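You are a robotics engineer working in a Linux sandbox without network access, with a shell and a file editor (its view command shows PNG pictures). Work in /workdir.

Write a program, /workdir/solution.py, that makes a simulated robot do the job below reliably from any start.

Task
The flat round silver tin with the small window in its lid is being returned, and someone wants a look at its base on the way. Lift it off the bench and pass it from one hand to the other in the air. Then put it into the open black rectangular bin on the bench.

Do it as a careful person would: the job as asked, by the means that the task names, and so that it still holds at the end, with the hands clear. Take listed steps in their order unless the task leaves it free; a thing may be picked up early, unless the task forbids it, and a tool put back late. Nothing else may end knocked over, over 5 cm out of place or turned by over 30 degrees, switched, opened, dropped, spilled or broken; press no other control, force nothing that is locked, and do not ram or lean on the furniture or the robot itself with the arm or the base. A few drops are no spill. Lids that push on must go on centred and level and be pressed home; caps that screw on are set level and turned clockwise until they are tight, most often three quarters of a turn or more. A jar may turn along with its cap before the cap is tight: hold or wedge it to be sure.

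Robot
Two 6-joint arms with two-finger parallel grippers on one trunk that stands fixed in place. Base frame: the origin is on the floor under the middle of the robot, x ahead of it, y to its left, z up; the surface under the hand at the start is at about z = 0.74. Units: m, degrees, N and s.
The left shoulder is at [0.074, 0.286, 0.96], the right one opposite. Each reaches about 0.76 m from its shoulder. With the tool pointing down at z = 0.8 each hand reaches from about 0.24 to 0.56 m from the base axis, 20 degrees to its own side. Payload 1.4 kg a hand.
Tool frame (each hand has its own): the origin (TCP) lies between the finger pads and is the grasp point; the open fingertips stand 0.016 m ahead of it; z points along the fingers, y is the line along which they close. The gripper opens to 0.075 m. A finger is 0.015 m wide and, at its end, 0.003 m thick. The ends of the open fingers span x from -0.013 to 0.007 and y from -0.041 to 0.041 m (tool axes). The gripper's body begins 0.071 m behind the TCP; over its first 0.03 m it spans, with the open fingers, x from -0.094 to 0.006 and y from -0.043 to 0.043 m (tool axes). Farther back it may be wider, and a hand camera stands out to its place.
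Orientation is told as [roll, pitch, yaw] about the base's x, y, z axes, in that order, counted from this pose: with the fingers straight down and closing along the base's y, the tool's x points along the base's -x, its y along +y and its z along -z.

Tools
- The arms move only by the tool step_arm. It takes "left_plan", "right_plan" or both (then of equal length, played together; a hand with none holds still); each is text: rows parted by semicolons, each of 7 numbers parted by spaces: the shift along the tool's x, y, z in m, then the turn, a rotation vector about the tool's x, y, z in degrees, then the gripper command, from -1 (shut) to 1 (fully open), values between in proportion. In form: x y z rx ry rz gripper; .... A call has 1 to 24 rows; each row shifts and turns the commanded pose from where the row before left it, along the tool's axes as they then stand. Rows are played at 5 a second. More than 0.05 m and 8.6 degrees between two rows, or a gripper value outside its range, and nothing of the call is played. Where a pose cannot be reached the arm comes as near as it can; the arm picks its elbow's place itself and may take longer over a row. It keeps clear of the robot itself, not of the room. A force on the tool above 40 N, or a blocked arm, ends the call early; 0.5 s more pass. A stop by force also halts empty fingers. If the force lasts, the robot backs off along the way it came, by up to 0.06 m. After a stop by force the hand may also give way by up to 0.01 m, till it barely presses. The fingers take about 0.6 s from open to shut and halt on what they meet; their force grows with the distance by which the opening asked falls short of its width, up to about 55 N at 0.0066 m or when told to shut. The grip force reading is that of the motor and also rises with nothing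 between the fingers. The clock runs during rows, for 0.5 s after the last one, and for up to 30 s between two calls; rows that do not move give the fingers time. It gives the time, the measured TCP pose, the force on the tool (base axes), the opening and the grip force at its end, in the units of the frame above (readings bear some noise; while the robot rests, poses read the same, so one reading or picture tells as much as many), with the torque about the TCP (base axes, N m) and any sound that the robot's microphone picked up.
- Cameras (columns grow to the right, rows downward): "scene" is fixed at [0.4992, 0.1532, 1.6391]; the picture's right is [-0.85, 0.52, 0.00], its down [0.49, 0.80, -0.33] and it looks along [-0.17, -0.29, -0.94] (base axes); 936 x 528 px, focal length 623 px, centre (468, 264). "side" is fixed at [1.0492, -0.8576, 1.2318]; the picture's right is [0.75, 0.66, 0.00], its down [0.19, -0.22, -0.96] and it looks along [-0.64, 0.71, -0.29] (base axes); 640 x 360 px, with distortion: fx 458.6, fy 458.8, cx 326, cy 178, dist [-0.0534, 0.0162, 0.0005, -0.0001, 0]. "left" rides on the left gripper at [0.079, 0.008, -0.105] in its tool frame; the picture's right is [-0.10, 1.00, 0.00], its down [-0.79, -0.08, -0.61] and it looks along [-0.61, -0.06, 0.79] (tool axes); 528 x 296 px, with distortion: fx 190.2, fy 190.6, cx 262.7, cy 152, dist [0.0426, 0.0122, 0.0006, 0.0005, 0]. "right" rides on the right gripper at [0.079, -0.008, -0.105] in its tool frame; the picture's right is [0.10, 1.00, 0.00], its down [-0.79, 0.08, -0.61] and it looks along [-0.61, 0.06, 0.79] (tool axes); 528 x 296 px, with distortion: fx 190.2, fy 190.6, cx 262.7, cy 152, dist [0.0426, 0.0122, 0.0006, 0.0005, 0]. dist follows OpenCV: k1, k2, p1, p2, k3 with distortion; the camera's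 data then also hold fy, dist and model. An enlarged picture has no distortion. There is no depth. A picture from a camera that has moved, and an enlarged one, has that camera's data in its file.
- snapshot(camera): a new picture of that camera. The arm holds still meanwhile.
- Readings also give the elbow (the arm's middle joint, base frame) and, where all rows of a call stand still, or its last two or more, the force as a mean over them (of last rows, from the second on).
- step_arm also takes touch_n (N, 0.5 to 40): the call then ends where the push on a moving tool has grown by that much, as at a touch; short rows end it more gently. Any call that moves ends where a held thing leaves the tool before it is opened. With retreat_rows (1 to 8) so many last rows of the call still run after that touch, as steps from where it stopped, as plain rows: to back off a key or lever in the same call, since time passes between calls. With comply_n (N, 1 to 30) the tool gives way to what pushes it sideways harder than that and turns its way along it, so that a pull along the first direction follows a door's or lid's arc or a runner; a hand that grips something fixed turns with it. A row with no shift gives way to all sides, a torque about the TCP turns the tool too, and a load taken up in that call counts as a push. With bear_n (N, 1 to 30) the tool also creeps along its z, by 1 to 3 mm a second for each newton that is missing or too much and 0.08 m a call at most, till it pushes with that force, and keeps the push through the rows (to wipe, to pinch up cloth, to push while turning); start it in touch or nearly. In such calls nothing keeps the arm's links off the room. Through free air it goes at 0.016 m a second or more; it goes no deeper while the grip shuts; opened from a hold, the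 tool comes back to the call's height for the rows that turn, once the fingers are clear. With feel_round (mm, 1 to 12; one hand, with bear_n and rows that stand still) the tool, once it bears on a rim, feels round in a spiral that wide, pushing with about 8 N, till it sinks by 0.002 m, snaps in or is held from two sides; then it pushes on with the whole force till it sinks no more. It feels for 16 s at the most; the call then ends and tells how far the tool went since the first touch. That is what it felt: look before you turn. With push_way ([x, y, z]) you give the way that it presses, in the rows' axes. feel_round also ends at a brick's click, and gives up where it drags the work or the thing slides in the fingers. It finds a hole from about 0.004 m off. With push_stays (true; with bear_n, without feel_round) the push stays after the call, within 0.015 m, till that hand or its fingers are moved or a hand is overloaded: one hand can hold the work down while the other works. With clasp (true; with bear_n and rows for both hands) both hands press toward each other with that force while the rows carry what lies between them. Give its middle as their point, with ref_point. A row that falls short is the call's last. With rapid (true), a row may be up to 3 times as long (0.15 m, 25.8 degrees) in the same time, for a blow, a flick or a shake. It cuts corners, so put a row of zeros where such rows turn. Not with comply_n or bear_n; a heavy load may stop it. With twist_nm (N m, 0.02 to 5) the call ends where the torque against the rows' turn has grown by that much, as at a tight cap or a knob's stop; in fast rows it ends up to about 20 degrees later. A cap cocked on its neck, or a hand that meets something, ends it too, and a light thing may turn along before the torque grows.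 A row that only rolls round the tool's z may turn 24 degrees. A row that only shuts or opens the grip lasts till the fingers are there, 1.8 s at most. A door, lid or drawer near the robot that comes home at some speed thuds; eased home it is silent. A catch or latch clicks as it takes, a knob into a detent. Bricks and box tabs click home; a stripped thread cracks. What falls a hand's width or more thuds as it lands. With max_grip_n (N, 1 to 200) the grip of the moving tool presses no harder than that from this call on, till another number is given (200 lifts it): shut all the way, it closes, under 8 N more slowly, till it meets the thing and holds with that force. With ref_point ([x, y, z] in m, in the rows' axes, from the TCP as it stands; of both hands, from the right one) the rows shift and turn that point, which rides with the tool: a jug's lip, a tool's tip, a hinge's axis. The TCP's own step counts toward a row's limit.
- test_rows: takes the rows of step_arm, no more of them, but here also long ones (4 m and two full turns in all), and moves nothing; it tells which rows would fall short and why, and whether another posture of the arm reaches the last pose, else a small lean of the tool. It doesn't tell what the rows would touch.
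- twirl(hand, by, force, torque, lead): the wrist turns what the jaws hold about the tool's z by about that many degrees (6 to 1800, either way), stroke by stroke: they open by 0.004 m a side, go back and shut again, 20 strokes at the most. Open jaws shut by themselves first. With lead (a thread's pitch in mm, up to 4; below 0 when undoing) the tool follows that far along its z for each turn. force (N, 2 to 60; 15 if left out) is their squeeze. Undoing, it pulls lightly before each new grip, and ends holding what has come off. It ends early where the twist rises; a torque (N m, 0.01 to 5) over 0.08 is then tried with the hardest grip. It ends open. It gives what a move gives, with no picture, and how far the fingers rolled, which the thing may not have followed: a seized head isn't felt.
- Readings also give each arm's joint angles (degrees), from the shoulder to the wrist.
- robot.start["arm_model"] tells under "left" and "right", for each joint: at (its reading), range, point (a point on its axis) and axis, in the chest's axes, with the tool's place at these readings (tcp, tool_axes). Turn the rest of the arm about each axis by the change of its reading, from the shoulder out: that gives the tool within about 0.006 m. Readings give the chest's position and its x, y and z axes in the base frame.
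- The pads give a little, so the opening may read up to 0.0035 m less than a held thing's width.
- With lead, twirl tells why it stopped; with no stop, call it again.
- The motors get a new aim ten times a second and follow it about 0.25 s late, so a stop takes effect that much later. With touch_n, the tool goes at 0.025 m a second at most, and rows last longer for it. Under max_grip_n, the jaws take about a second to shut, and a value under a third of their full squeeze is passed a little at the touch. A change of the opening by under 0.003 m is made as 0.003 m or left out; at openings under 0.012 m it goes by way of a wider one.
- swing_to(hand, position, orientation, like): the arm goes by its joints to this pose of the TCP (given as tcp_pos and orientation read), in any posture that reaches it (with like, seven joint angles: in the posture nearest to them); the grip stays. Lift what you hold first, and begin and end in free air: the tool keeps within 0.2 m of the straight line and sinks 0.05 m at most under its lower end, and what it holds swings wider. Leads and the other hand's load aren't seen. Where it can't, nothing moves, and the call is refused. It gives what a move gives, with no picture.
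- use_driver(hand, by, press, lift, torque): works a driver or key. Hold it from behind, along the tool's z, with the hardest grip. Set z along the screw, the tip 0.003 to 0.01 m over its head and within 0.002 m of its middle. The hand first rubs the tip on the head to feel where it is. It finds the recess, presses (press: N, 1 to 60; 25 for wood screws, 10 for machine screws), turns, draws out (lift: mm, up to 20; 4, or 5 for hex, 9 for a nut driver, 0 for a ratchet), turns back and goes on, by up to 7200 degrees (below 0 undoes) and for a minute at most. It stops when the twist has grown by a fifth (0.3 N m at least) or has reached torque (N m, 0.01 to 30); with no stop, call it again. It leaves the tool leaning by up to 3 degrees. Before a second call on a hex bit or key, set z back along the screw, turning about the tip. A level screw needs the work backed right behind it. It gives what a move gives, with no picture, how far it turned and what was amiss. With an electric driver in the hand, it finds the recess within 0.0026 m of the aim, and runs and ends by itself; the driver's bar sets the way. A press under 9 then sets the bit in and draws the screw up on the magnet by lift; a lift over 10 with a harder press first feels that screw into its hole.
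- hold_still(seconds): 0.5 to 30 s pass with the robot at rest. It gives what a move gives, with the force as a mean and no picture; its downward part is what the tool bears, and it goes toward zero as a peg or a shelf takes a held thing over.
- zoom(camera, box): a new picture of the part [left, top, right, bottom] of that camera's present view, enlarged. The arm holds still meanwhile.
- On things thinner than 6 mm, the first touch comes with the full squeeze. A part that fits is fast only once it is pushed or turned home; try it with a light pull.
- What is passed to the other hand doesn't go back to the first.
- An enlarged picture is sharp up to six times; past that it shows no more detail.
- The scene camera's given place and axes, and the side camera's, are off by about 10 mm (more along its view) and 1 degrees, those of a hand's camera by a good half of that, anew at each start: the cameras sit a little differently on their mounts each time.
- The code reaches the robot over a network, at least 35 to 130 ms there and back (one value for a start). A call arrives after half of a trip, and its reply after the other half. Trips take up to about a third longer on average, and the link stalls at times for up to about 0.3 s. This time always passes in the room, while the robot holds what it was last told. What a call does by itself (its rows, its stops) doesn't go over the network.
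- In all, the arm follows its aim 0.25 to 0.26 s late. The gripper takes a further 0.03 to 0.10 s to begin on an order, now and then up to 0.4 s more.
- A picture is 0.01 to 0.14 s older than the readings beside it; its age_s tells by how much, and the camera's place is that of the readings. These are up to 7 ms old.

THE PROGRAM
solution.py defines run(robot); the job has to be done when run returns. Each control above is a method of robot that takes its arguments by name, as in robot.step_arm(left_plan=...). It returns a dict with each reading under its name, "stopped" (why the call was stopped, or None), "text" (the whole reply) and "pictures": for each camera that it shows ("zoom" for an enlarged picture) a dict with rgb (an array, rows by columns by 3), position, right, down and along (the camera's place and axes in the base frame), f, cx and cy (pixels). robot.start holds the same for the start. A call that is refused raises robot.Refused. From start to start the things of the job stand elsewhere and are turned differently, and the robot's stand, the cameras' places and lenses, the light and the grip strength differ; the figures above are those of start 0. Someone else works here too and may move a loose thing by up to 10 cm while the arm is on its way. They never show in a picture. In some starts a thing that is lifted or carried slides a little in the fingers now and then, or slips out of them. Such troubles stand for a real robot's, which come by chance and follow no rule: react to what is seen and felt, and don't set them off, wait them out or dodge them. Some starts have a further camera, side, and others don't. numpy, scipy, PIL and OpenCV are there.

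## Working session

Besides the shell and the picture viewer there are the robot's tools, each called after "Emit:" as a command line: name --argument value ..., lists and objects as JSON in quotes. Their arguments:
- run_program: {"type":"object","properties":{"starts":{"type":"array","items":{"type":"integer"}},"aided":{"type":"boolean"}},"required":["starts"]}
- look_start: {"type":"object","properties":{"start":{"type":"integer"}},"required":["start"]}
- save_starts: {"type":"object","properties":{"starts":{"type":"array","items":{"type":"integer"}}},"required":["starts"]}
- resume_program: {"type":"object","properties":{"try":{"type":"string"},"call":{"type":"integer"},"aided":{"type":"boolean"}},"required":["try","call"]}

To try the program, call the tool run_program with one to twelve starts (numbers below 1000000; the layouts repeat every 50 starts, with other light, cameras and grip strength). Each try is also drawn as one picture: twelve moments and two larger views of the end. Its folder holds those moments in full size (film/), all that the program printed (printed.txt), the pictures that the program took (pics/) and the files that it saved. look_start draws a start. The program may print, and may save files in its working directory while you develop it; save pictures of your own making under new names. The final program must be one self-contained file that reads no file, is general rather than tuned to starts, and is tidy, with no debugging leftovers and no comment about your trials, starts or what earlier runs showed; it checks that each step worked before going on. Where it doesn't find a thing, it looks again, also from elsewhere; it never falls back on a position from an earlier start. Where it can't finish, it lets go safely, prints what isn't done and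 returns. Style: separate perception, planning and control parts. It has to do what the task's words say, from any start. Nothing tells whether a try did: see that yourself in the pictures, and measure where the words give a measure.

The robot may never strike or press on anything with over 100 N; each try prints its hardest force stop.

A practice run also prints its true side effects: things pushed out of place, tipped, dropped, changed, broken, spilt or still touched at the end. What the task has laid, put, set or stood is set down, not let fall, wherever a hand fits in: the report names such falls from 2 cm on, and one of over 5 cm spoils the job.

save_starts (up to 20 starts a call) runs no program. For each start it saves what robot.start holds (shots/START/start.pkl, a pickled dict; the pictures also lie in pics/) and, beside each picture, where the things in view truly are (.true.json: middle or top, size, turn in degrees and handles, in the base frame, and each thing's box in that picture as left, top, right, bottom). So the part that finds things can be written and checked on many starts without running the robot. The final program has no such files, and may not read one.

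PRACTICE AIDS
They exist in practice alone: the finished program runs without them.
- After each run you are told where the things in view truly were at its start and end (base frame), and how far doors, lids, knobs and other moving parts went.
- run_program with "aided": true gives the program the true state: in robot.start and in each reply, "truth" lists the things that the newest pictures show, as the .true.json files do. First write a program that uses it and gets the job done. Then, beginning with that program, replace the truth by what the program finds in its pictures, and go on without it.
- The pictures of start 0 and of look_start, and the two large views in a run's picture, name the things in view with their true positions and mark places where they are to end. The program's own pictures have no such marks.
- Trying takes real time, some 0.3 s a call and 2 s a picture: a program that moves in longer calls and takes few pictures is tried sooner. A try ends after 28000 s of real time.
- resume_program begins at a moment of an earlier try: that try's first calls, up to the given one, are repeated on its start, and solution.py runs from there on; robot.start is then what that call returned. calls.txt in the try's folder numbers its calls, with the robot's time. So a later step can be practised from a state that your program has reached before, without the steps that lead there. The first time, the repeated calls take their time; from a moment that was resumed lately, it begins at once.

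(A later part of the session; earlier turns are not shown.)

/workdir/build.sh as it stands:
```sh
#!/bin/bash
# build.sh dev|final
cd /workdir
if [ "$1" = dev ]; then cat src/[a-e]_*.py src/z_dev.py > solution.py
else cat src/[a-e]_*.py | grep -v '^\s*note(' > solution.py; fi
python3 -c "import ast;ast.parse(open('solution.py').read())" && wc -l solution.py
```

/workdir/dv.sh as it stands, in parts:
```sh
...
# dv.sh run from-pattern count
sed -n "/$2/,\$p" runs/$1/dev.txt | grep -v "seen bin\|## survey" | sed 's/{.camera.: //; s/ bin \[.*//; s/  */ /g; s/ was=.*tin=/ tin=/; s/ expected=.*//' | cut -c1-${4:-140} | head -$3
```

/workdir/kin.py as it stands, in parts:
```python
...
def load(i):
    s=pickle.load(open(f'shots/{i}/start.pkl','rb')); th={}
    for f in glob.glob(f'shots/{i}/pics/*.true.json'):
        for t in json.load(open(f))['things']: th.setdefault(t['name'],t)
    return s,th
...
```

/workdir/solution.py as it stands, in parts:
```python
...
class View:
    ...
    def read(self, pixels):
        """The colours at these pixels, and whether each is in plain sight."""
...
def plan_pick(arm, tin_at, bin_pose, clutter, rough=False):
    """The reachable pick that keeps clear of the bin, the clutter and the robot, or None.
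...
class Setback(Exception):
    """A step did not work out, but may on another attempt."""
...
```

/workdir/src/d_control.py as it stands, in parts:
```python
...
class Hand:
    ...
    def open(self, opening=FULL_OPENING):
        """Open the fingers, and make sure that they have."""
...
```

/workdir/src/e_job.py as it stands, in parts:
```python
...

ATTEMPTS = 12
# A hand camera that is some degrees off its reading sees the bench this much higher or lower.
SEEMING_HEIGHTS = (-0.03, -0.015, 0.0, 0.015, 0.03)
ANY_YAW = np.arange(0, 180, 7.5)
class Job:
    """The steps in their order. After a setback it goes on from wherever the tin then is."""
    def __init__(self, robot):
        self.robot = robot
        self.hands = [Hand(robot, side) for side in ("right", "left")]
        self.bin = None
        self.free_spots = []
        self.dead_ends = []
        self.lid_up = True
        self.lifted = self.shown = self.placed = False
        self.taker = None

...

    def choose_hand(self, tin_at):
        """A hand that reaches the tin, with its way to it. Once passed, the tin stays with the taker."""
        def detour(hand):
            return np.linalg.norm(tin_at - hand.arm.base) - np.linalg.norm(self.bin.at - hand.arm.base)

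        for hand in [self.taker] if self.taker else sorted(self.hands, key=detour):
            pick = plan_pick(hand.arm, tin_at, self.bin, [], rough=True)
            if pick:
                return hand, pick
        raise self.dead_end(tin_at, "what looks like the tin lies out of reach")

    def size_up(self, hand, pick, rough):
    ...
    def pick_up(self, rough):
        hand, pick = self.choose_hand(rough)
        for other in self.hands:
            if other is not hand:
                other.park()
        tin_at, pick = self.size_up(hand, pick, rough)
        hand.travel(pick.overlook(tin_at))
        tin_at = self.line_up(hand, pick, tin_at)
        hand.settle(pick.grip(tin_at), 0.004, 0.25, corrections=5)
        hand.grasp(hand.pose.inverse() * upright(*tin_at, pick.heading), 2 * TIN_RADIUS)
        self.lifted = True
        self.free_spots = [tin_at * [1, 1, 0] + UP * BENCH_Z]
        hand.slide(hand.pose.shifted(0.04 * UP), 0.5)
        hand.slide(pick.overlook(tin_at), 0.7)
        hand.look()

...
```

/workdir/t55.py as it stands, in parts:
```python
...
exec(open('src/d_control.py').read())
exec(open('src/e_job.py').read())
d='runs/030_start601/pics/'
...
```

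```bash
cd /workdir && sed 's/  */ /g; s/{.camera.: //; s/ was=.*tin=/ tin=/' runs/036_start717/dev.txt | grep -v "## survey" | sed -n '30,175p' | cut -c1-175
```

```text
 26 snapshot 'scene'} tin [0.525, -0.045, 0.752] yaw 31.0 tilt 0 bin [0.525, 0.137, 0.775] yaw -114.0 tilt 0
 27 t 35.5 step l rows 11 at [441.2 -18.2 874. ] F [-5.6, 5.7, -0.6] w 75.0/75.0 q [ 44 34 89 26 107 21] 
 28 snapshot 'left'} tin [0.525, -0.045, 0.752] yaw 31.0 tilt 0 bin [0.525, 0.137, 0.775] yaw -114.0 tilt 0
## size up hand=([440.5 -18.1 873.6] z[ 30.1 -9.6 -47.8] yaw 164) skew [ 2.4 1.9 -1.7] tin=([525.9 -49.5 755.5] z[ 0. -0. 57.3] yaw -0) bin=([525.7 128.6 743. ] z[ 0. 0. 57.3]
 29 t 37.5 step l rows 4 at [495.6 -42. 798.1] F [-8.5, 8.3, 1.5] w 75.0/75.0 q [ 42 52 75 20 106 20] 
 30 t 38.4 step l rows 1 at [493.5 -41. 792.1] F [2.7, -3.4, 0.0] w 75.0/75.0 q [ 42 52 77 18 106 20] 
 31 snapshot 'left'} tin [0.525, -0.045, 0.752] yaw 31.0 tilt 0 bin [0.525, 0.137, 0.775] yaw -114.0 tilt 0
## line up hand=([493.7 -40.1 791.5] z[ 31.3 -9.4 -47.1] yaw 164) skew [ 2.3 1.3 -1.6] tin=[524.9 -50. 759. ]
 32 t 39.6 hold r rows 1 {'seconds': 0.5} at [ 328.2 -331.5 979.5] F [0.5, -0.2, -0.2] w 75.0/75.0 q [ -7 -4 108 62 88 -7] 
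 33 t 40.5 step l rows 1 at [490.1 -37.7 787.6] F [3.0, -4.1, -1.2] w 75.0/75.0 q [ 42 52 78 18 106 20] 
 34 t 41.3 step l rows 1 at [488.6 -36. 790.6] F [-3.0, 3.3, -1.4] w 75.0/75.0 q [ 42 52 77 20 106 20] 
 35 t 42.1 step l rows 1 at [491.1 -40.3 798.4] F [-0.1, 1.3, -2.2] w 75.0/75.0 q [ 42 52 75 21 106 20] 
 36 snapshot 'left'} tin [0.525, -0.045, 0.752] yaw 31.0 tilt 0 bin [0.525, 0.137, 0.775] yaw -114.0 tilt 0
## line up hand=([490.7 -39.9 798.2] z[ 30.6 -8.9 -47.6] yaw 164) skew [ 2.3 1.3 -1.6] tin=[523.9 -51.5 759.5]
 37 t 43.9 step l rows 5 at [523.2 -55.7 787.8] F [-6.9, 4.2, 0.4] w 75.0/75.0 q [ 41 60 64 23 106 19] 
 38 t 44.9 step l rows 2 at [526.4 -56.9 787.9] F [2.3, -3.1, 3.1] w 75.0/75.0 q [ 41 60 64 21 106 19] 
 39 t 45.9 step l rows 2 at [528.6 -57.6 787.2] F [1.8, -2.8, 7.1] w 75.0/75.0 q [ 41 59 66 18 106 19] 
 40 t 46.9 step l rows 2 at [528.3 -58. 786.2] F [-7.4, 6.3, 6.2] w 75.0/75.0 q [ 41 60 64 21 106 18] 
 41 t 48.1 step l rows 2 at [528.2 -57.5 785.9] F [-1.2, 0.1, 8.8] w 75.0/75.0 q [ 41 59 66 19 106 18] 
 42 t 49.1 step l rows 2 at [529.5 -56.4 785.7] F [1.3, -3.0, 8.7] w 75.0/75.0 q [ 41 58 69 15 107 18] 
## SETBACK why=the left hand can't get to where it is needed
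 43 t 50.5 step l rows 4 at [514.7 -42.3 833.4] F [0.4, 0.3, -3.0] w 75.0/75.0 q [ 40 58 55 39 105 17] 
 44 t 53.5 step l rows 12 at [332.7 330.2 981.3] F [4.6, -0.9, 2.5] w 75.0/75.0 q [ -6 -6 110 59 90 -6] 
 45 snapshot 'scene'} tin [0.526, -0.036, 0.752] yaw 41.0 tilt 0 bin [0.525, 0.137, 0.775] yaw -114.0 tilt 0
 46 t 58.1 step l rows 11 at [431.2 -17.9 865.8] F [-3.5, 5.0, -0.5] w 75.0/75.0 q [ 47 33 94 22 117 33] 
 47 snapshot 'left'} tin [0.526, -0.036, 0.752] yaw 41.0 tilt 0 bin [0.525, 0.137, 0.775] yaw -114.0 tilt 0
## size up hand=([430.4 -18.1 865.3] z[ 35.2 -3.6 -45.1] yaw 174) skew [ 2.1 2.2 -1.4] tin=([526.3 -40.6 756.9] z[ 0. 0. 57.3] yaw -0) bin=([525.3 128.6 744.4] z[ 0. 0. 57.3] 
 48 t 60.2 step l rows 4 at [489.1 -39.4 805.6] F [-5.1, 4.5, 1.5] w 75.0/75.0 q [ 44 50 79 18 116 30] 
 49 t 61.1 step l rows 1 at [492.8 -40.9 802.8] F [-1.7, 0.4, 2.2] w 75.0/75.0 q [ 44 50 79 17 116 30] 
 50 t 61.9 step l rows 1 at [487. -34.5 792.4] F [3.2, -3.8, 0.4] w 75.0/75.0 q [ 44 50 82 15 116 30] 
 51 t 62.7 step l rows 1 at [487.3 -33.1 793.3] F [-0.7, 0.1, -2.1] w 75.0/75.0 q [ 44 50 81 16 116 30] 
 52 snapshot 'left'} tin [0.526, -0.036, 0.752] yaw 41.0 tilt 0 bin [0.525, 0.137, 0.775] yaw -114.0 tilt 0
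## line up hand=([487.3 -33. 792.7] z[ 35.9 -2.9 -44.6] yaw 175) skew [ 2.1 1.5 -1.5] tin=[525.9 -40.7 760. ]
 53 t 64.0 hold r rows 1 {'seconds': 0.5} at [ 328.2 -331.5 979.5] F [1.0, 0.0, 0.3] w 75.0/75.0 q [ -7 -4 108 62 88 -7] 
 54 t 64.8 step l rows 1 at [489.7 -36.2 800.7] F [-4.4, 4.8, -1.5] w 75.0/75.0 q [ 44 50 79 18 116 30] 
 55 snapshot 'left'} tin [0.526, -0.036, 0.752] yaw 41.0 tilt 0 bin [0.525, 0.137, 0.775] yaw -114.0 tilt 0
## line up hand=([489.7 -35.9 800.7] z[ 35.7 -3. -44.7] yaw 175) skew [ 2.2 1.6 -1.5] tin=[525.2 -41. 760.1]
 56 t 66.7 step l rows 5 at [520.9 -42.7 783. ] F [-1.6, -0.3, 0.9] w 75.0/75.0 q [ 42 58 70 18 115 28] 
 57 t 67.7 step l rows 2 at [523.4 -44.2 777.7] F [0.2, 0.4, 2.2] w 75.0/75.0 q [ 42 58 70 16 115 28] 
 58 t 68.5 step l rows 1 at [518.2 -40.3 767.6] F [0.0, -0.7, 1.2] w 75.0/75.0 q [ 42 58 73 14 115 28] 
 59 t 69.7 step l rows 1 {'max_grip_n': 35} at [518.4 -40.4 767.1] F [-0.8, -0.7, 2.6] w 65.2/75.0 q [ 42 58 73 14 115 28] 
 60 t 70.8 hold r rows 1 {'seconds': 0.5} at [ 328.2 -331.5 979.5] F [-0.1, 0.2, -0.4] w 65.2/75.0 q [ -7 -4 108 62 88 -7] 
 61 t 72.0 step l rows 3 at [510.7 -33.7 782.2] F [1.1, -1.0, -3.6] w 65.2/75.0 q [ 42 56 72 20 115 28] 
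 62 t 73.7 step l rows 5 at [440.8 -34.1 877. ] F [6.9, -7.3, -0.9] w 65.2/75.0 q [ 48 34 89 23 117 32] 
 63 snapshot 'left'} tin [0.446, -0.031, 0.861] yaw 40.0 tilt 0 bin [0.525, 0.137, 0.775] yaw -114.0 tilt 0
## held held=([-0.1 -0. 8.7] z[-37. -0.6 -43.8] yaw -179) tin=([445.1 -34.4 869.1] z[-0.2 0.3 57.3] yaw -8)
 64 t 74.9 step l rows 1 at [437.9 -30.4 895.6] F [-1.2, 1.9, -5.1] w 65.2/75.0 q [ 48 33 88 27 117 32] 
 65 t 78.9 step l rows 17 at [490.9 182.1 972. ] F [4.9, -3.8, -4.3] w 65.2/75.0 q [ 18 13 151 -66 82 -102] 
 66 t 81.5 hold r rows 1 {'seconds': 2.0} at [ 328.2 -331.5 979.5] F [-0.3, 0.6, 0.4] w 65.2/75.0 q [ -7 -4 108 62 88 -7] 
 67 t 82.7 hold r rows 1 {'seconds': 0.5} at [ 328.2 -331.5 979.5] F [-0.2, 0.0, 0.9] w 65.2/75.0 q [ -7 -4 108 62 88 -7] 
 68 t 86.0 step l rows 13 at [379.3 60.3 931.5] F [-0.8, 0.0, -4.7] w 65.2/75.0 q [ 22 4 130 -1 44 -37] 
 69 snapshot 'left'} tin [0.376, 0.056, 0.928] yaw -31.0 tilt 22 bin [0.525, 0.137, 0.775] yaw -114.0 tilt 0
## held held=([-0.6 -0. 9.2] z[-36.9 -0.6 -43.9] yaw -179) tin=([380.4 53.3 926.3] z[-4.5 18.9 53.9] yaw -81)
 70 t 87.4 hold r rows 1 {'seconds': 0.5} at [ 328.2 -331.5 979.5] F [0.2, 0.0, 0.2] w 65.2/75.0 q [ -7 -4 108 62 88 -7] 
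## passing tin=([380.5 52.2 927.3] z[-4.6 19. 53.9] yaw -81)
 71 t 89.8 step r rows 9 at [ 353.5 -33.6 1071.9] F [-5.4, -2.6, -3.8] w 65.2/75.0 q [25 9 87 54 54 36] 
 72 snapshot 'right'} tin [0.376, 0.056, 0.929] yaw -31.0 tilt 22 bin [0.525, 0.137, 0.775] yaw -114.0 tilt 0
 73 t 92.2 step r rows 4 at [362.8 -41.3 959. ] F [1.6, -0.9, 2.4] w 65.2/75.0 q [ 17 14 127 -11 29 47] 
 74 t 93.4 step r rows 3 at [362.7 -10.6 941.1] F [-1.4, -2.1, 1.8] w 65.2/75.0 q [ 21 19 127 -21 32 53] 
 75 snapshot 'right'} tin [0.376, 0.056, 0.929] yaw -31.0 tilt 23 bin [0.525, 0.137, 0.775] yaw -114.0 tilt 0
 76 t 95.2 step r rows 3 at [377.4 22.2 930.2] F [-4.9, -2.9, 1.5] w 65.2/75.0 q [ 26 24 120 -19 38 58] 
 77 snapshot 'right'} tin [0.376, 0.056, 0.929] yaw -31.0 tilt 23 bin [0.525, 0.137, 0.775] yaw -114.0 tilt 0
 78 t 96.8 step r rows 2 at [379.3 32.5 925.9] F [-2.4, -2.7, 1.8] w 65.2/75.0 q [ 27 26 119 -20 39 59] 
 79 snapshot 'right'} tin [0.376, 0.056, 0.929] yaw -31.0 tilt 23 bin [0.525, 0.137, 0.775] yaw -114.0 tilt 0
 80 t 98.2 step r rows 2 at [382.9 37.7 925.9] F [-3.7, -1.5, 0.2] w 65.2/75.0 q [ 28 26 116 -13 41 58] 
 81 t100.8 step r rows 1 {'max_grip_n': 35} at [385.3 38.4 927.3] F [-0.9, -2.7, -0.1] w 65.2/24.6 q [ 28 26 115 -13 42 57] 
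 82 t101.9 hold r rows 1 {'seconds': 0.5} at [385.3 38.4 927.4] F [-0.3, -2.0, -0.1] w 65.2/24.6 q [ 28 26 115 -13 42 57] 
 83 t103.3 step l rows 1 at [379.5 59.8 932.9] F [0.2, -0.2, -3.9] w 75.0/24.6 q [ 22 4 129 0 44 -37] 
 84 t104.9 step l rows 4 at [370. 126.9 953.9] F [1.3, -0.5, -1.5] w 75.0/24.6 q [ 10 -4 130 16 36 -50] 
 85 t108.1 step l rows 13 at [326.3 330.6 978.8] F [-2.7, -1.5, -3.7] w 75.0/24.6 q [ -6 -7 111 60 90 -7] 
 86 t109.2 hold r rows 1 {'seconds': 0.5} at [384.9 38.5 927. ] F [0.2, -1.0, -0.4] w 75.0/24.6 q [ 28 26 115 -13 42 57] 
 87 snapshot 'right'} tin [0.376, 0.056, 0.929] yaw -31.0 tilt 23 bin [0.525, 0.137, 0.775] yaw -114.0 tilt 0
## held held=([ 1.5 0. 14.9] z[-0. 57.3 0. ] yaw -180) tin=([385.1 52. 920.8] z[ 0.7 23.7 52.2] yaw -81)
## placing tool=([458.5 155.9 791.2] z[ 34.1 -0.6 -46. ] yaw 116) held=([ 1.5 0. 14.9] z[-0. 57.3 0. ] yaw -180)
 88 t113.5 step r rows 8 at [364. 157.4 974.3] F [-0.6, -2.3, -3.8] w 75.0/24.6 q [ 61 23 96 14 118 100] 
 89 snapshot 'right'} tin [0.36, 0.174, 0.978] yaw -80.0 tilt 35 bin [0.525, 0.137, 0.775] yaw -114.0 tilt 0
## held held=([ 2.7 0. 12.4] z[-0. 57.3 -0. ] yaw 180) tin=([371.4 164.1 966.2] z[24.7 26.5 44.4] yaw -137)
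## follow bin hand=([363.8 157.8 974.2] z[ 44.5 18.3 -31.1] yaw 122) skew [-3.6 -2.6 -2.1] bin=([508. 132.1 732.8] z[ 0. -0. 57.3] yaw 68)
## placing tool=([489.8 160.5 782.5] z[ 33. 8.9 -46. ] yaw 133) held=([ 2.7 0. 12.4] z[-0. 57.3 -0. ] yaw 180)
 90 t117.9 step r rows 4 at [436.1 144.4 962.9] F [-8.4, -9.1, -4.0] w 75.0/24.6 q [ 51 47 47 56 108 91] 
 91 t119.0 step r rows 2 at [447.7 150.7 917.1] F [-0.6, 1.8, 0.5] w 75.0/24.4 q [ 50 50 53 48 108 90] 
 92 snapshot 'right'} tin [0.446, 0.169, 0.912] yaw -68.0 tilt 57 bin [0.525, 0.137, 0.775] yaw -114.0 tilt 0
## held held=([ 3.3 0. 14.6] z[-0. 57.3 -0. ] yaw 180) tin=([454. 155.6 904.4] z[29.1 39.1 30.1] yaw -140)
## follow bin hand=([447.5 150.8 917. ] z[ 32.4 11.5 -45.8] yaw 131) skew [-3.8 0. -0.4] seen=([534.5 128.1 729. ] z[-0. 0. 57.3] yaw 67) bin=([521.2 130.1 730.9] z[ 0. -0. 57
 93 t121.0 step r rows 2 at [467. 150.1 884.9] F [-9.0, -9.8, -1.8] w 75.0/24.4 q [ 49 58 45 50 109 88] 
 94 t121.8 step r rows 1 at [468.5 151.1 889.4] F [-7.4, -8.5, -4.3] w 75.0/24.4 q [ 49 58 43 51 109 88] 
 95 snapshot 'right'} tin [0.467, 0.168, 0.883] yaw -67.0 tilt 60 bin [0.525, 0.137, 0.775] yaw -114.0 tilt 0
## held held=([ 3.2 0. 14.7] z[-0. 57.3 -0. ] yaw 180) tin=([474.8 155.7 876.3] z[29.5 39.9 28.7] yaw -139)
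## follow bin hand=([468.4 151.2 889.2] z[ 32.6 9.4 -46.2] yaw 132) skew [-4. 0.2 -0.3] seen=([534.9 128.6 730.3] z[-0. -0. 57.3] yaw 67) bin=([534.5 128.6 730.3] z[ 0. -0. 57
 96 t123.7 step r rows 2 at [488.4 145.2 865.8] F [-5.0, -5.8, -1.4] w 75.0/24.4 q [ 47 63 39 51 109 86] 
 97 snapshot 'right'} tin [0.487, 0.161, 0.86] yaw -67.0 tilt 60 bin [0.525, 0.137, 0.775] yaw -114.0 tilt 0
## held held=([ 3.3 0. 14.6] z[-0. 57.3 -0. ] yaw 180) tin=([494.6 149.8 853.1] z[29.8 40. 28.2] yaw -140)
## follow bin hand=([488.4 145.4 865.9] z[ 32.6 8.3 -46.4] yaw 132) skew [-3.9 0. -0.4] seen=([534.1 128.7 731.2] z[ 0. -0. 57.3] yaw 67) bin=([534.3 128.6 730.8] z[ 0. -0. 57
 98 t125.5 step r rows 1 at [492.4 152. 867.4] F [-11.0, -12.2, -2.0] w 75.0/24.4 q [ 48 66 34 52 109 86] 
 99 t126.4 step r rows 1 at [487.4 146.9 851.3] F [-0.4, -1.6, -3.7] w 75.0/24.4 q [ 48 65 39 49 109 86] 
100 t127.2 step r rows 1 at [489.9 150.2 867.9] F [-2.9, -4.8, -1.6] w 75.0/24.4 q [ 48 66 34 53 109 86] 
101 t128.8 step r rows 5 at [506.7 157.7 819.4] F [-2.8, -1.1, 1.5] w 75.0/24.4 q [ 47 75 27 50 109 86] 
102 t129.6 step r rows 1 at [505.3 152.8 803.2] F [-6.7, -7.0, 0.1] w 75.0/24.4 q [ 46 74 33 46 109 85] 
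103 t130.4 step r rows 1 at [509.6 157.5 811.8] F [0.7, 0.6, 0.5] w 75.0/24.4 q [ 46 76 27 49 109 85] 
104 t132.2 step r rows 6 at [517.7 159.1 785.1] F [0.9, 0.9, 0.6] w 75.0/24.4 q [ 46 80 24 47 108 85] 
105 t133.3 step r rows 2 at [527.4 168.5 799.3] F [-7.9, -6.3, 3.5] w 75.0/24.4 q [ 46 76 31 39 108 85] 
## SETBACK why=the right hand can't get to where it is needed
106 t134.3 step r rows 5 at [511.3 150.8 789. ] F [3.9, 4.1, -4.0] w 75.0/24.4 q [ 46 83 17 54 108 85] {'right hand out of reach, approached as far as the arm can': 'row 2 (ro
107 snapshot 'right'} tin [0.52, 0.176, 0.804] yaw -68.0 tilt 59 bin [0.525, 0.137, 0.775] yaw -114.0 tilt 0
## held held=([ 3.1 0. 14.5] z[-0. 57.3 -0. ] yaw 180) tin=([517.7 154.9 774.8] z[30.3 40.6 26.8] yaw -141)
## placing tool=([493.9 164.8 791.5] z[ 31.4 13.4 -46. ] yaw 141) held=([ 3.1 0. 14.5] z[-0. 57.3 -0. ] yaw 180)
108 t138.5 step r rows 7 at [ 408.6 139.7 1004.7] F [3.9, 4.7, -0.1] w 75.0/24.4 q [47 23 91 12 90 77] 
109 snapshot 'right'} tin [0.383, 0.132, 0.932] yaw -58.0 tilt 44 bin [0.525, 0.137, 0.775] yaw -114.0 tilt 0
## held held=([ 4.2 0. 17.6] z[-0. 57.3 -0. ] yaw 180) tin=([414.7 152.5 991.5] z[10.8 31. 47. ] yaw -114)
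## follow bin hand=([ 408.4 139.1 1001.8] z[ 26.7 29.2 -41.4] yaw 148) skew [ 9.3 2.2 -1.5] bin=([558. 155.1 769.8] z[ 0. -0. 57.3] yaw 66)
## placing tool=([531.4 185.5 824.1] z[ 33.2 8. -46. ] yaw 131) held=([ 4.2 0. 17.6] z[-0. 57.3 -0. ] yaw 180)
110 t142.7 step r rows 4 at [ 476.1 175.2 1000.5] F [4.7, 4.9, 2.6] w 75.0/24.4 q [ 51 52 38 49 113 85] 
111 t143.7 step r rows 2 at [487.6 174.2 961.3] F [1.4, 2.6, 1.7] w 75.0/24.4 q [ 50 51 48 39 112 85] 
112 snapshot 'right'} tin [0.491, 0.196, 0.955] yaw -81.0 tilt 47 bin [0.525, 0.137, 0.775] yaw -114.0 tilt 0
## held held=([ 5.7 0. 22.9] z[-0. 57.3 -0. ] yaw 180) tin=([497.7 181.8 941. ] z[29.6 39.3 29.4] yaw -141)
113 t145.6 step r rows 2 at [495.4 177. 930.3] F [-2.5, -3.4, -0.1] w 75.0/24.4 q [ 50 54 50 35 112 84] 
114 snapshot 'right'} tin [0.499, 0.198, 0.923] yaw -81.0 tilt 47 bin [0.525, 0.137, 0.775] yaw -114.0 tilt 0
## held held=([ 5.3 0. 23.4] z[-0. 57.3 -0. ] yaw 180) tin=([505.6 183.9 909.7] z[29.8 39.5 28.9] yaw -142)
## SETBACK why=the bin is not where it was a moment ago
115 snapshot 'right'} tin [0.499, 0.198, 0.923] yaw -81.0 tilt 47 bin [0.525, 0.137, 0.775] yaw -114.0 tilt 0
## held held=([ 5.2 0. 23.7] z[-0. 57.3 -0. ] yaw 180) tin=([505.9 183.7 909.3] z[29.8 39.5 28.9] yaw -142)
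## placing tool=([535.8 180.7 799.5] z[ 33.2 8. -46. ] yaw 131) held=([ 5.2 0. 23.7] z[-0. 57.3 -0. ] yaw 180)
116 t150.6 step r rows 4 at [446.9 169.8 981.2] F [5.2, 6.7, -0.9] w 75.0/24.4 q [49 31 94 -8 99 83] 
117 t151.4 step r rows 1 at [442.5 165.1 993.7] F [0.2, 1.1, -4.1] w 75.0/24.4 q [49 29 93 -5 99 83] 
118 snapshot 'right'} tin [0.443, 0.19, 0.996] yaw -77.0 tilt 26 bin [0.525, 0.137, 0.775] yaw -114.0 tilt 0
## held held=([ 4.9 0. 24.9] z[-0. 57.3 -0. ] yaw 180) tin=([454.3 181.3 977.5] z[18.1 30.8 44.8] yaw -123)
## follow bin hand=([442.3 165.5 993.2] z[ 40.5 32.9 -23.6] yaw 134) skew [-2.8 -0.2 -1.1] bin=([536.3 130.6 723.2] z[ 0. -0. 57.3] yaw 68)
## placing tool=([498.8 160.2 783.6] z[ 31.4 13.4 -46. ] yaw 141) held=([ 4.9 0. 24.9] z[-0. 57.3 -0. ] yaw 180)
119 t155.2 step r rows 5 at [447.7 143.5 967.6] F [-7.5, -8.8, -5.2] w 75.0/24.4 q [ 49 47 49 52 105 80] 
120 t156.0 step r rows 1 at [450.4 139.1 940. ] F [6.9, 8.1, 1.6] w 75.0/24.4 q [ 48 46 56 46 105 79] 
121 t156.8 step r rows 1 at [459.6 143.2 926.3] F [2.3, 2.9, 0.5] w 75.0/24.4 q [ 48 48 56 42 105 79] 
122 t157.6 step r rows 1 at [459.1 142.6 915.3] F [4.3, 5.1, 1.4] w 75.0/24.4 q [ 48 48 59 40 105 79] 
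123 snapshot 'right'} tin [0.461, 0.164, 0.903] yaw -65.0 tilt 57 bin [0.525, 0.137, 0.775] yaw -114.0 tilt 0
## held held=([ 5.1 0. 24.5] z[-0. 57.3 -0. ] yaw 180) tin=([469.1 152. 893.5] z[22.2 43.1 30.5] yaw -132)
## follow bin hand=([458.9 142.5 914.3] z[ 33. 14.8 -44.4] yaw 140) skew [-3.1 -0.7 -1.3] seen=([533.6 126.5 728.1] z[ 0. -0. 57.3] yaw 68) bin=([535. 128.5 725.7] z[ 0. -0. 5
124 t159.3 step r rows 1 at [463.6 144.3 893.8] F [-1.0, -1.1, 0.2] w 75.0/24.4 q [ 48 50 60 37 105 79] 
125 snapshot 'right'} tin [0.466, 0.165, 0.882] yaw -65.0 tilt 57 bin [0.525, 0.137, 0.775] yaw -114.0 tilt 0
## held held=([ 5.3 0. 24.2] z[-0. 57.3 -0. ] yaw 180) tin=([473.7 153.6 873. ] z[21.9 43.3 30.5] yaw -133)
## follow bin hand=([463.6 144.2 893.7] z[ 33.3 15.1 -44.1] yaw 140) skew [-3.9 -0.8 -1.1] seen=([533.5 128.4 730.3] z[ 0. -0. 57.3] yaw 67) bin=([533.6 128.4 728.1] z[ 0. -0.
126 t161.2 step r rows 1 at [468.1 146.4 870. ] F [-10.8, -12.0, -2.4] w 75.0/24.4 q [ 48 56 53 41 104 79] 
127 snapshot 'right'} tin [0.471, 0.167, 0.858] yaw -63.0 tilt 60 bin [0.525, 0.137, 0.775] yaw -114.0 tilt 0
## held held=([ 5.2 0. 24.7] z[-0. 57.3 -0. ] yaw 180) tin=([479. 155.7 849.3] z[22.9 44. 28.7] yaw -133)
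## follow bin hand=([469.2 146.8 870.8] z[ 30.8 14.3 -46.1] yaw 141) skew [-4.1 0.4 -0.3] seen=([513.2 138.1 731.3] z[ 0. -0. 57.3] yaw 68) bin=([533.6 129.5 729.2] z[ 0. -0. 
128 t163.0 step r rows 1 at [470.7 148.6 875.8] F [-5.4, -5.4, -1.3] w 75.0/24.4 q [ 48 56 51 42 104 79] 
129 t164.7 step r rows 5 at [486.7 153. 818.7] F [-9.1, -9.1, -1.0] w 75.0/24.4 q [ 46 65 47 38 104 78] 
130 t166.5 step r rows 6 at [497.8 161.1 791.9] F [-4.2, -3.4, 0.4] w 75.0/24.4 q [ 46 71 41 37 104 78] 
```

```bash
cd /workdir && cat > t66.py <<'EOF'
import pickle,numpy as np,cv2
log=pickle.load(open('runs/036_start717/log.pkl','rb'))
ims=[]
for k in (107,109,112,118):
    name,kw,r=log[k]
    p=r['pictures']['right']
    print(k,name,{a:b for a,b in p.items() if a!='rgb'})
    print([ (t['name'],t['centre'],t.get('tilt'),t.get('box')) for t in r['truth'] if t['name'] in('desiccant tin','returns bin')])
    ims.append(p['rgb'])
for k in (106,108): print(log[k][1], log[k][2]['text'][:900])
cv2.imwrite('viz/a717.png',cv2.cvtColor(np.vstack([np.hstack(ims[:2]),np.hstack(ims[2:])]),cv2.COLOR_RGB2BGR))
EOF
python3 t66.py
```

```text
107 snapshot {'position': array([0.4024, 0.1922, 0.8481]), 'right': array([0.5025, 0.7771, 0.379 ]), 'down': array([ 0.2305, -0.543 ,  0.8075]), 'along': array([ 0.8333, -0.3185, -0.4519]), 'f': 190.2, 'cx': 262.7, 'cy': 152.0, 'fy': 190.6, 'dist': array([0.0426, 0.0122, 0.0006, 0.0005, 0.    ]), 'model': 'radial', 'age_s': 0.032}
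[('desiccant tin', [0.52, 0.176, 0.804], 59, None), ('returns bin', [0.525, 0.137, 0.775], 0, None)]
109 snapshot {'position': array([0.2859, 0.117 , 1.0442]), 'right': array([0.149 , 0.6313, 0.761 ]), 'down': array([ 0.3236, -0.7585,  0.5658]), 'along': array([ 0.9344,  0.162 , -0.3173]), 'f': 190.2, 'cx': 262.7, 'cy': 152.0, 'fy': 190.6, 'dist': array([0.0426, 0.0122, 0.0006, 0.0005, 0.    ]), 'model': 'radial', 'age_s': 0.023}
[('desiccant tin', [0.383, 0.132, 0.932], 44, None), ('returns bin', [0.525, 0.137, 0.775], 0, None)]
112 snapshot {'position': array([0.3659, 0.2034, 1.001 ]), 'right': array([0.3661, 0.7064, 0.6058]), 'down': array([ 0.0727, -0.6707,  0.7381]), 'along': array([ 0.9278, -0.2262, -0.2969]), 'f': 190.2, 'cx': 262.7, 'cy': 152.0, 'fy': 190.6, 'dist': array([0.0426, 0.0122, 0.0006, 0.0005, 0.    ]), 'model': 'radial', 'age_s': 0.038}
[('desiccant tin', [0.491, 0.196, 0.955], 47, None), ('returns bin', [0.525, 0.137, 0.775], 0, None)]
118 snapshot {'position': array([0.3137, 0.1601, 1.0201]), 'right': array([0.1561, 0.5018, 0.8508]), 'down': array([ 0.1295, -0.8643,  0.486 ]), 'along': array([ 0.9792,  0.0344, -0.2   ]), 'f': 190.2, 'cx': 262.7, 'cy': 152.0, 'fy': 190.6, 'dist': array([0.0426, 0.0122, 0.0006, 0.0005, 0.    ]), 'model': 'radial', 'age_s': 0.045}
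[('desiccant tin', [0.443, 0.19, 0.996], 26, None), ('returns bin', [0.525, 0.137, 0.775], 0, None)]
{'right_plan': '-0.00791 0.01345 -0.01993 0.00000 0.00000 0.00000 -1.00000; -0.00791 0.01345 -0.01993 0.00000 0.00000 0.00000 -1.00000; -0.00791 0.01345 -0.01993 0.00000 0.00000 0.00000 -1.00000; -0.00791 0.01345 -0.01993 0.00000 0.00000 0.00000 -1.00000; -0.00791 0.01345 -0.01993 0.00000 0.00000 0.00000 -1.00000'} t: 134.3
left_tcp_pos: [0.3271, 0.3314, 0.9804]
left_orientation: [2.0, -16.8, -2.0]
left_wrist_force: [0.0, 1.1, -1.4]
left_wrist_torque: [-0.02, -0.05, -0.02]
left_grip_width: 0.075
left_finger_force: 0.1
left_joint angles: [-5.6, -6.8, 0.0, 110.4, 59.6, 89.7, -7.3]
left_elbow: [0.049, 0.2989, 1.2219]
right_tcp_pos: [0.5113, 0.1508, 0.789]
right_orientation: [25.8, -18.9, -47.5]
right_wrist_force: [3.9, 4.1, -4.0]
right_wrist_torque: [-0.11, 0.04, -0.07]
right_grip_width: 0.0244
right_finger_force: 32.4
right_joint angles: [46.0, 82.6, 0.0, 17.3, 54.1, 108.5, 84.8]
right_elbow: [0.2561, -0.0969, 0.994]
right hand out of reach, approached as far as the arm can: row 2 (row 2: the arm is stretched; short by 0.009 m and 0.0 degrees)
right joints allow a turn about the tool's z of: [0.0, 0.0]
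chest position: [0.0, -0.0, 0.9601]
chest axes: [[1.0, 0.0, 0.0], [0.0, 1.0, 0.0], [0.0, 0.0, 1.0]]
{'right_plan': '-0.00049 0.02023 -0.02886 -3.65251 2.29901 -0.23786 -1.00000; 0.00044 0.01699 -0.03086 -3.82248 2.29779 -0.39307 -1.00000; 0.00169 0.01345 -0.03252 -3.96274 2.27482 -0.55556 -1.00000; 0.00323 0.00972 -0.03371 -4.06331 2.22807 -0.71953 -1.00000; 0.00498 0.00599 -0.03436 -4.11942 2.15900 -0.87878 -1.00000; 0.00684 0.00243 -0.03448 -4.13326 2.07249 -1.02834 -1.00000; 0.00875 -0.00085 -0.03413 -4.11370 1.97580 -1.16587 -1.00000'} t: 138.5
left_tcp_pos: [0.3272, 0.3315, 0.9806]
left_orientation: [2.0, -16.8, -2.0]
left_wrist_force: [0.7, -0.5, -0.2]
left_wrist_torque: [-0.02, -0.01, -0.07]
left_grip_width: 0.075
left_finger_force: 0.0
left_joint angles: [-5.6, -6.8, 0.0, 110.4, 59.6, 89.7, -7.3]
left_elbow: [0.049, 0.2989, 1.2219]
right_tcp_pos: [0.4086, 0.1397, 1.0047]
right_orientation: [52.7, -10.3, -34.7]
right_wrist_force: [3.9, 4.7, -0.1]
right_wrist_torque: [-0.01, 0.01, -0.07]
right_grip_width: 0.0244
right_finger_force: 32.7
right_joint angles: [47.1, 23.4, 0.0, 91.0, 12.2, 89.6, 76.9]
right_elbow: [0.1452, -0.2091, 1.202]
right joints allow a turn about the tool's z of: [40.0, -200.0]
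chest position: [0.0, -0.0, 0.9601]
chest axes: [[1.0, 0.0, 0.0], [0.0, 1.0, 0.0], [0.0, 0.0, 1.0]]
```

View /workdir/viz/a717.png

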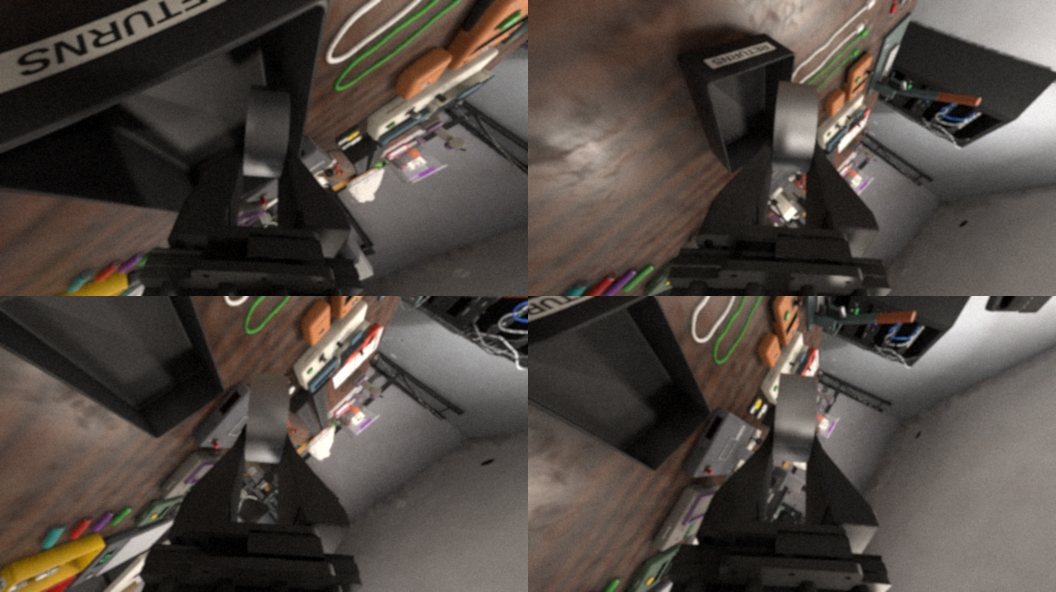

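```bash
cd /workdir && cat > t67.py <<'EOF'
import pickle,numpy as np,glob,os
from scipy.spatial.transform import Rotation as R
np.set_printoptions(precision=0,suppress=True,linewidth=200)
rows=[]
for d in sorted(glob.glob('runs/0[23]*')):
    if not os.path.exists(d+'/notes.pkl'): continue
    try: log=pickle.load(open(d+'/log.pkl','rb')); notes=pickle.load(open(d+'/notes.pkl','rb'))
    except Exception as e: continue
    look={}
    errs=[]
    for k,w,v in notes:
        if w=='look': look[k]=v['hand']
        if w=='held' and v.get('held') is not None and k in look:
            t=[x for x in (log[k][2].get('truth') or []) if x['name']=='desiccant tin']
            if not t: continue
            at,ax=look[k]['reading']
            est=at+ax@v['held'][0]
            e=(np.array(t[0]['centre'])-est)*1e3
            side=look[k]['side']
            prev=[j for j in range(k-1,0,-1) if log[j][0]=='step_arm' and side+'_plan' in log[j][1]][0]
            pp=[j for j in range(prev-1,-1,-1) if side+'_joint angles' in log[j][2]][0]
            dq=np.array(log[prev][2][side+'_joint angles'])-np.array(log[pp][2][side+'_joint angles'])
            n=log[prev][1][side+'_plan'].count(';')+1
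            drift=(at-np.array(log[prev][2][side+'_tcp_pos']))*1e3
            errs.append((k,side,e,dq[[0,1,3,4,5,6]],n,drift,np.array(log[prev][2][side+'_joint angles'])[[0,1,3,4,5,6]]))
    for s in ('left','right'):
        E=[x for x in errs if x[1]==s]
        if len(E)<3: continue
        med=np.median([x[2] for x in E],axis=0)
        for x in E: rows.append((np.linalg.norm(x[2]-med),d[5:],)+x)
rows.sort(key=lambda r:-r[0])
print(len(rows), np.percentile([r[0] for r in rows],[50,90,99]))
for r in rows[:25]: print('%.0f'%r[0],r[1],r[2],r[3],'err',r[4],'dq',r[5],'rows',r[6],'drift',r[7],'q',r[8])
EOF
python3 t67.py
```

```text
310 [ 2.  8. 24.]
79 036_start717 109 right err [-31. -20. -59.] dq [  1. -59.  74. -42. -19.  -8.] rows 7 drift [-0. -1. -3.] q [47. 23. 91. 12. 90. 77.]
25 036_start717 107 right err [ 3. 22. 30.] dq [  0.   6. -14.  16.   0.   0.] rows 5 drift [ 0.  0. -1.] q [ 46.  83.  17.  54. 108.  85.]
24 034_start651 42 left err [-22.   0.  24.] dq [ 0. -2. -1.  5.  0. -0.] rows 1 drift [0. 0. 0.] q [ 26.  31. 114. -18.  38.  58.]
24 035_start601 47 left err [-23.   1.  24.] dq [ 0. -1. -1.  4.  0. -0.] rows 1 drift [ 0.  0. -0.] q [ 26.  32. 111. -14.  39.  56.]
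23 034_start601 43 left err [-24.   2.  25.] dq [ 0. -2. -1.  4.  0.  0.] rows 1 drift [-0. -0. -1.] q [ 26.  31. 112. -14.  39.  57.]
23 035_start701 60 left err [-23.   0.  24.] dq [ 0. -1.  0.  3.  0.  0.] rows 1 drift [ 0.  1. -0.] q [ 26.  33. 113. -18.  38.  58.]
23 032_start601 43 left err [-24.   1.  24.] dq [ 0. -0.  0.  0.  0.  0.] rows 1 drift [-0.  0. -0.] q [ 26.  32. 113. -18.  39.  57.]
23 035_start651 50 left err [-22.  -2.  23.] dq [ 0. -1. -1.  4.  0.  0.] rows 1 drift [0. 1. 0.] q [ 27.  32. 112. -14.  39.  58.]
21 035_start601 49 left err [-19. -10.  31.] dq [ 23. -38.  15.  29.  89.  53.] rows 12 drift [-0. -1. -0.] q [ 50.  -6. 126.  15. 128. 109.]
21 033_start601 40 left err [-24.   1.  25.] dq [ 0. -0.  1. -1. -0.  0.] rows 1 drift [ 1.  0. -1.] q [ 26.  33. 114. -20.  38.  57.]
20 035_start651 52 left err [-17. -10.  29.] dq [ 22. -34.  11.  29.  89.  52.] rows 12 drift [1. 1. 0.] q [ 49.  -2. 124.  14. 128. 110.]
19 035_start701 62 left err [-19. -10.  30.] dq [ 22. -36.  11.  33.  90.  51.] rows 12 drift [ 0. -0. -0.] q [ 48.  -3. 124.  16. 128. 109.]
18 034_start601 45 left err [-19. -10.  30.] dq [ 24. -34.  12.  30.  90.  53.] rows 12 drift [-1. -1. -1.] q [ 50.  -4. 124.  15. 129. 110.]
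17 028_start547 41 right err [ 14.  -2. -22.] dq [ 0. -0.  0. -1. -0.  0.] rows 1 drift [ 0. -0. -1.] q [ 26.  26. 111. -23.  45.  60.]
16 023_start348 42 left err [-3. -4. -4.] dq [-17.  20. -68. 102.  25. -49.] rows 7 drift [-0.  1. -0.] q [ 8. 45. 52. 78. 60.  9.]
16 035_start749 41 left err [ 15.  -6. -18.] dq [ 0.  0.  0. -0. -0.  0.] rows 1 drift [-0.  0. -0.] q [ 27.  25. 125. -33.  35.  54.]
16 035_start699 48 left err [ 18.  -4. -16.] dq [ 0.  0.  0. -0. -0.  0.] rows 1 drift [-1.  1. -1.] q [ 28.  25. 127. -40.  35.  60.]
16 034_start699 47 left err [ 16.  -3. -17.] dq [ 0.  0.  0. -1.  0.  1.] rows 1 drift [-0.  1. -1.] q [ 27.  25. 127. -39.  35.  56.]
13 033_start690 71 left err [ 13.   2. -11.] dq [ 0.  0. -0. -0. -0.  0.] rows 1 drift [ 0.  1. -1.] q [ 38.  34. 112. -33.  46.  65.]
12 034_start696 41 left err [ 2.  5. -4.] dq [-22.   6. -41.  83.  -3. -41.] rows 5 drift [-0.  1. -0.] q [12. 32. 77. 52. 39. 21.]
12 036_start709 53 right err [ 10.  -3. -12.] dq [ 0.  0.  0. -1.  0.  1.] rows 1 drift [-0.  0. -0.] q [ 28.  26. 122. -31.  37.  58.]
12 028_start509 42 right err [ 10.  -2. -11.] dq [ 0.  0. -0.  0.  0.  0.] rows 1 drift [ 0. -0. -0.] q [ 28.  25. 121. -28.  38.  56.]
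12 034_start651 44 left err [-13. -16.  21.] dq [ 21. -28.  -6.  59.  87.  52.] rows 12 drift [0. 1. 0.] q [ 47.   3. 108.  41. 125. 109.]
12 028_start513 48 right err [ 14.  -6. -24.] dq [ 0.  0. -0. -0.  0.  0.] rows 1 drift [-1. -1. -1.] q [ 42.  35. 106. -30.  50.  75.]
11 027_start443 66 left err [  6.  -3. -13.] dq [ 0.  0. -0.  0.  0.  0.] rows 1 drift [ 0. -0. -0.] q [ 33.  28. 114. -18.  44.  60.]
```

```bash
cd /workdir && python3 - <<'EOF'
p='src/e_job.py'
s=open(p).read()
s=s.replace("""ATTEMPTS = 12
""","""ATTEMPTS = 12
PICKS_IN_A_ROW = 3
""")
s=s.replace("""        self.dead_ends = []
""","""        self.dead_ends = []
        self.vain_picks = dict.fromkeys(self.hands, 0)
""")
old=s[s.index("    def choose_hand(self, tin_at):"):s.index("            pick = plan_pick(hand.arm, tin_at, self.bin, [], rough=True)")]
new='''    def choose_hand(self, tin_at):
        """A hand that reaches the tin, with its way to it.

        Where one hand keeps failing, the other gets a turn; but once passed, the tin stays with the taker.
        """
        def rank(hand):
            detour = np.linalg.norm(tin_at - hand.arm.base) - np.linalg.norm(self.bin.at - hand.arm.base)
            return self.vain_picks[hand] // PICKS_IN_A_ROW, detour

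        for hand in [self.taker] if self.taker else sorted(self.hands, key=rank):
'''
s=s.replace(old,new)
s=s.replace("""        hand, pick = self.choose_hand(rough)
""","""        hand, pick = self.choose_hand(rough)
        self.vain_picks[hand] += 1
""")
s=s.replace("""        self.lifted = True
        self.free_spots""","""        self.lifted, self.vain_picks[hand] = True, 0
        self.free_spots""")
open(p,'w').write(s)
EOF
cat > fault_switch.py <<'EOF'

_line_up=Job.line_up
def line_up(self, hand, pick, tin_at):
    if hand.side == "right" and not self.lifted: raise Setback("test: this hand keeps failing")
    return _line_up(self, hand, pick, tin_at)
Job.line_up=line_up
EOF
./build.sh dev && cat fault_switch.py >> solution.py; sed -n '/def choose_hand/,/def size_up/p;/def pick_up/,/# ---- Showing/p' src/e_job.py
```

```text
1529 solution.py
    def choose_hand(self, tin_at):
        """A hand that reaches the tin, with its way to it.

        Where one hand keeps failing, the other gets a turn; but once passed, the tin stays with the taker.
        """
        def rank(hand):
            detour = np.linalg.norm(tin_at - hand.arm.base) - np.linalg.norm(self.bin.at - hand.arm.base)
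            return self.vain_picks[hand] // PICKS_IN_A_ROW, detour

        for hand in [self.taker] if self.taker else sorted(self.hands, key=rank):
            pick = plan_pick(hand.arm, tin_at, self.bin, [], rough=True)
            if pick:
                return hand, pick
        raise self.dead_end(tin_at, "what looks like the tin lies out of reach")

    def size_up(self, hand, pick, rough):
    def pick_up(self, rough):
        hand, pick = self.choose_hand(rough)
        self.vain_picks[hand] += 1
        for other in self.hands:
            if other is not hand:
                other.park()
        tin_at, pick = self.size_up(hand, pick, rough)
        hand.travel(pick.overlook(tin_at))
        tin_at = self.line_up(hand, pick, tin_at)
        hand.settle(pick.grip(tin_at), 0.004, 0.25, corrections=5)
        hand.grasp(hand.pose.inverse() * upright(*tin_at, pick.heading), 2 * TIN_RADIUS)
        self.lifted, self.vain_picks[hand] = True, 0
        self.free_spots = [tin_at * [1, 1, 0] + UP * BENCH_Z]
        hand.slide(hand.pose.shifted(0.04 * UP), 0.5)
        hand.slide(pick.overlook(tin_at), 0.7)
        hand.look()

    # ---- Showing and passing --------------------------------------------------------
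```

Emit:
run_program --starts '[709,713]' --aided true

```text
start 709: the program ran to its end; ended at 126 s after 90 calls; force stops 0; side effects: none; picture: runs/037_start709/film.png
truly, at the start (base frame, m): desiccant tin middle [0.601, 0.017, 0.752], turned 26.0 degrees; returns bin middle [0.416, 0.194, 0.775], turned 86.0 degrees; keystone jack middle [0.567, -0.401, 0.755], turned -107.0 degrees; keystone jack middle [0.566, -0.37, 0.755], turned -98.0 degrees; keystone jack middle [0.571, -0.437, 0.755], turned -114.0 degrees; lithium cell middle [0.568, -0.27, 0.749], turned -83.0 degrees; keystone jack middle [0.616, -0.404, 0.755], turned -97.0 degrees; jacks bin middle [0.615, -0.41, 0.762], turned -90.0 degrees; keystone jack middle [0.618, -0.372, 0.755], turned -108.0 degrees; keystone jack middle [0.62, -0.441, 0.755], turned -65.0 degrees; lithium cell middle [0.612, -0.27, 0.749], turned -88.0 degrees; dead cells bin middle [0.615, -0.555, 0.762], turned -90.0 degrees
truly, at the end (base frame, m): desiccant tin middle [0.469, 0.223, 0.756], turned -64.0 degrees; returns bin middle [0.416, 0.195, 0.775], turned 86.0 degrees; keystone jack middle [0.566, -0.37, 0.755], turned -98.0 degrees; keystone jack middle [0.567, -0.401, 0.755], turned -107.0 degrees; lithium cell middle [0.568, -0.27, 0.749], turned -83.0 degrees; white test lead middle [0.551, 0.424, 0.743]; keystone jack middle [0.571, -0.437, 0.755], turned -114.0 degrees; keystone jack middle [0.618, -0.372, 0.755], turned -108.0 degrees; lithium cell middle [0.612, -0.27, 0.749], turned -88.0 degrees; keystone jack middle [0.616, -0.404, 0.755], turned -97.0 degrees; jacks bin middle [0.615, -0.41, 0.762], turned -90.0 degrees; keystone jack middle [0.62,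 -0.441, 0.755], turned -65.0 degrees; green test lead middle [0.621, 0.424, 0.743]; white lead second plug middle [0.532, 0.573, 0.746], turned 0.0 degrees; white lead first plug middle [0.572, 0.548, 0.746], turned 0.0 degrees; lithium cell middle [0.656, -0.27, 0.749], turned -93.0 degrees
truly, parts that move: insert press power switch turns from -24 (shut) to 24 (open) degrees: -24 at the start, -24 to -24 on the way, -24 at the end; insert press handle slides from 0 (shut) to 62 (open) mm: -0 at the start, -0 to -0 on the way, -0 at the end; cell tester test button slides from 0 (shut) to 3 (open) mm: -0 at the start, -0 to -0 on the way, -0 at the end; cable tester test button slides from 0 (shut) to 3 (open) mm: -0 at the start, -0 to -0 on the way, -0 at the end; cable tester power switch turns from -24 (shut) to 24 (open) degrees: -24 at the start, -24 to -24 on the way, -24 at the end
Setback: test: this hand keeps failing.
Setback: test: this hand keeps failing.
Setback: test: this hand keeps failing.
Setback: the tin has moved.
Done: the tin was passed from hand to hand and lies in the bin.

start 713: the program ran to its end; ended at 114 s after 82 calls; force stops 0; side effects: none; picture: runs/037_start713/film.png
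truly, at the start (base frame, m): desiccant tin middle [0.593, -0.063, 0.752], turned 125.0 degrees; returns bin middle [0.536, 0.09, 0.775], turned -103.0 degrees; white test lead middle [0.551, 0.324, 0.743]; green test lead middle [0.621, 0.324, 0.743]
truly, at the end (base frame, m): desiccant tin middle [0.553, 0.111, 0.756], turned -22.0 degrees; returns bin middle [0.536, 0.09, 0.775], turned -103.0 degrees; white test lead middle [0.551, 0.324, 0.743]; lithium cell middle [0.568, -0.37, 0.749], turned -83.0 degrees; white lead second plug middle [0.532, 0.473, 0.746], turned 0.0 degrees; white lead first plug middle [0.572, 0.448, 0.746], turned 0.0 degrees; keystone jack middle [0.566, -0.47, 0.755], turned -98.0 degrees; lithium cell middle [0.612, -0.37, 0.749], turned -88.0 degrees; keystone jack middle [0.567, -0.501, 0.755], turned -107.0 degrees; green test lead middle [0.621, 0.324, 0.743]; green lead second plug middle [0.602, 0.473, 0.746], turned 0.0 degrees; keystone jack middle [0.571, -0.537, 0.755], turned -114.0 degrees; keystone jack middle [0.618, -0.472, 0.755], turned -108.0 degrees; lithium cell middle [0.656, -0.37, 0.749], turned -93.0 degrees; keystone jack middle [0.616, -0.504, 0.755], turned -97.0 degrees; green lead first plug middle [0.642, 0.448, 0.746], turned 0.0 degrees
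truly, parts that move: insert press power switch turns from -24 (shut) to 24 (open) degrees: -24 at the start, -24 to -24 on the way, -24 at the end; insert press handle slides from 0 (shut) to 62 (open) mm: -0 at the start, -0 to -0 on the way, -0 at the end; cell tester test button slides from 0 (shut) to 3 (open) mm: -0 at the start, -0 to -0 on the way, -0 at the end; cable tester test button slides from 0 (shut) to 3 (open) mm: -0 at the start, -0 to -0 on the way, -0 at the end; cable tester power switch turns from -24 (shut) to 24 (open) degrees: -24 at the start, -24 to -24 on the way, -24 at the end; label printer print button slides from 0 (shut) to 3 (open) mm: -0 at the start, -0 to -0 on the way, -0 at the end
Setback: test: this hand keeps failing.
Setback: test: this hand keeps failing.
Setback: test: this hand keeps failing.
Done: the tin was passed from hand to hand and lies in the bin.
```

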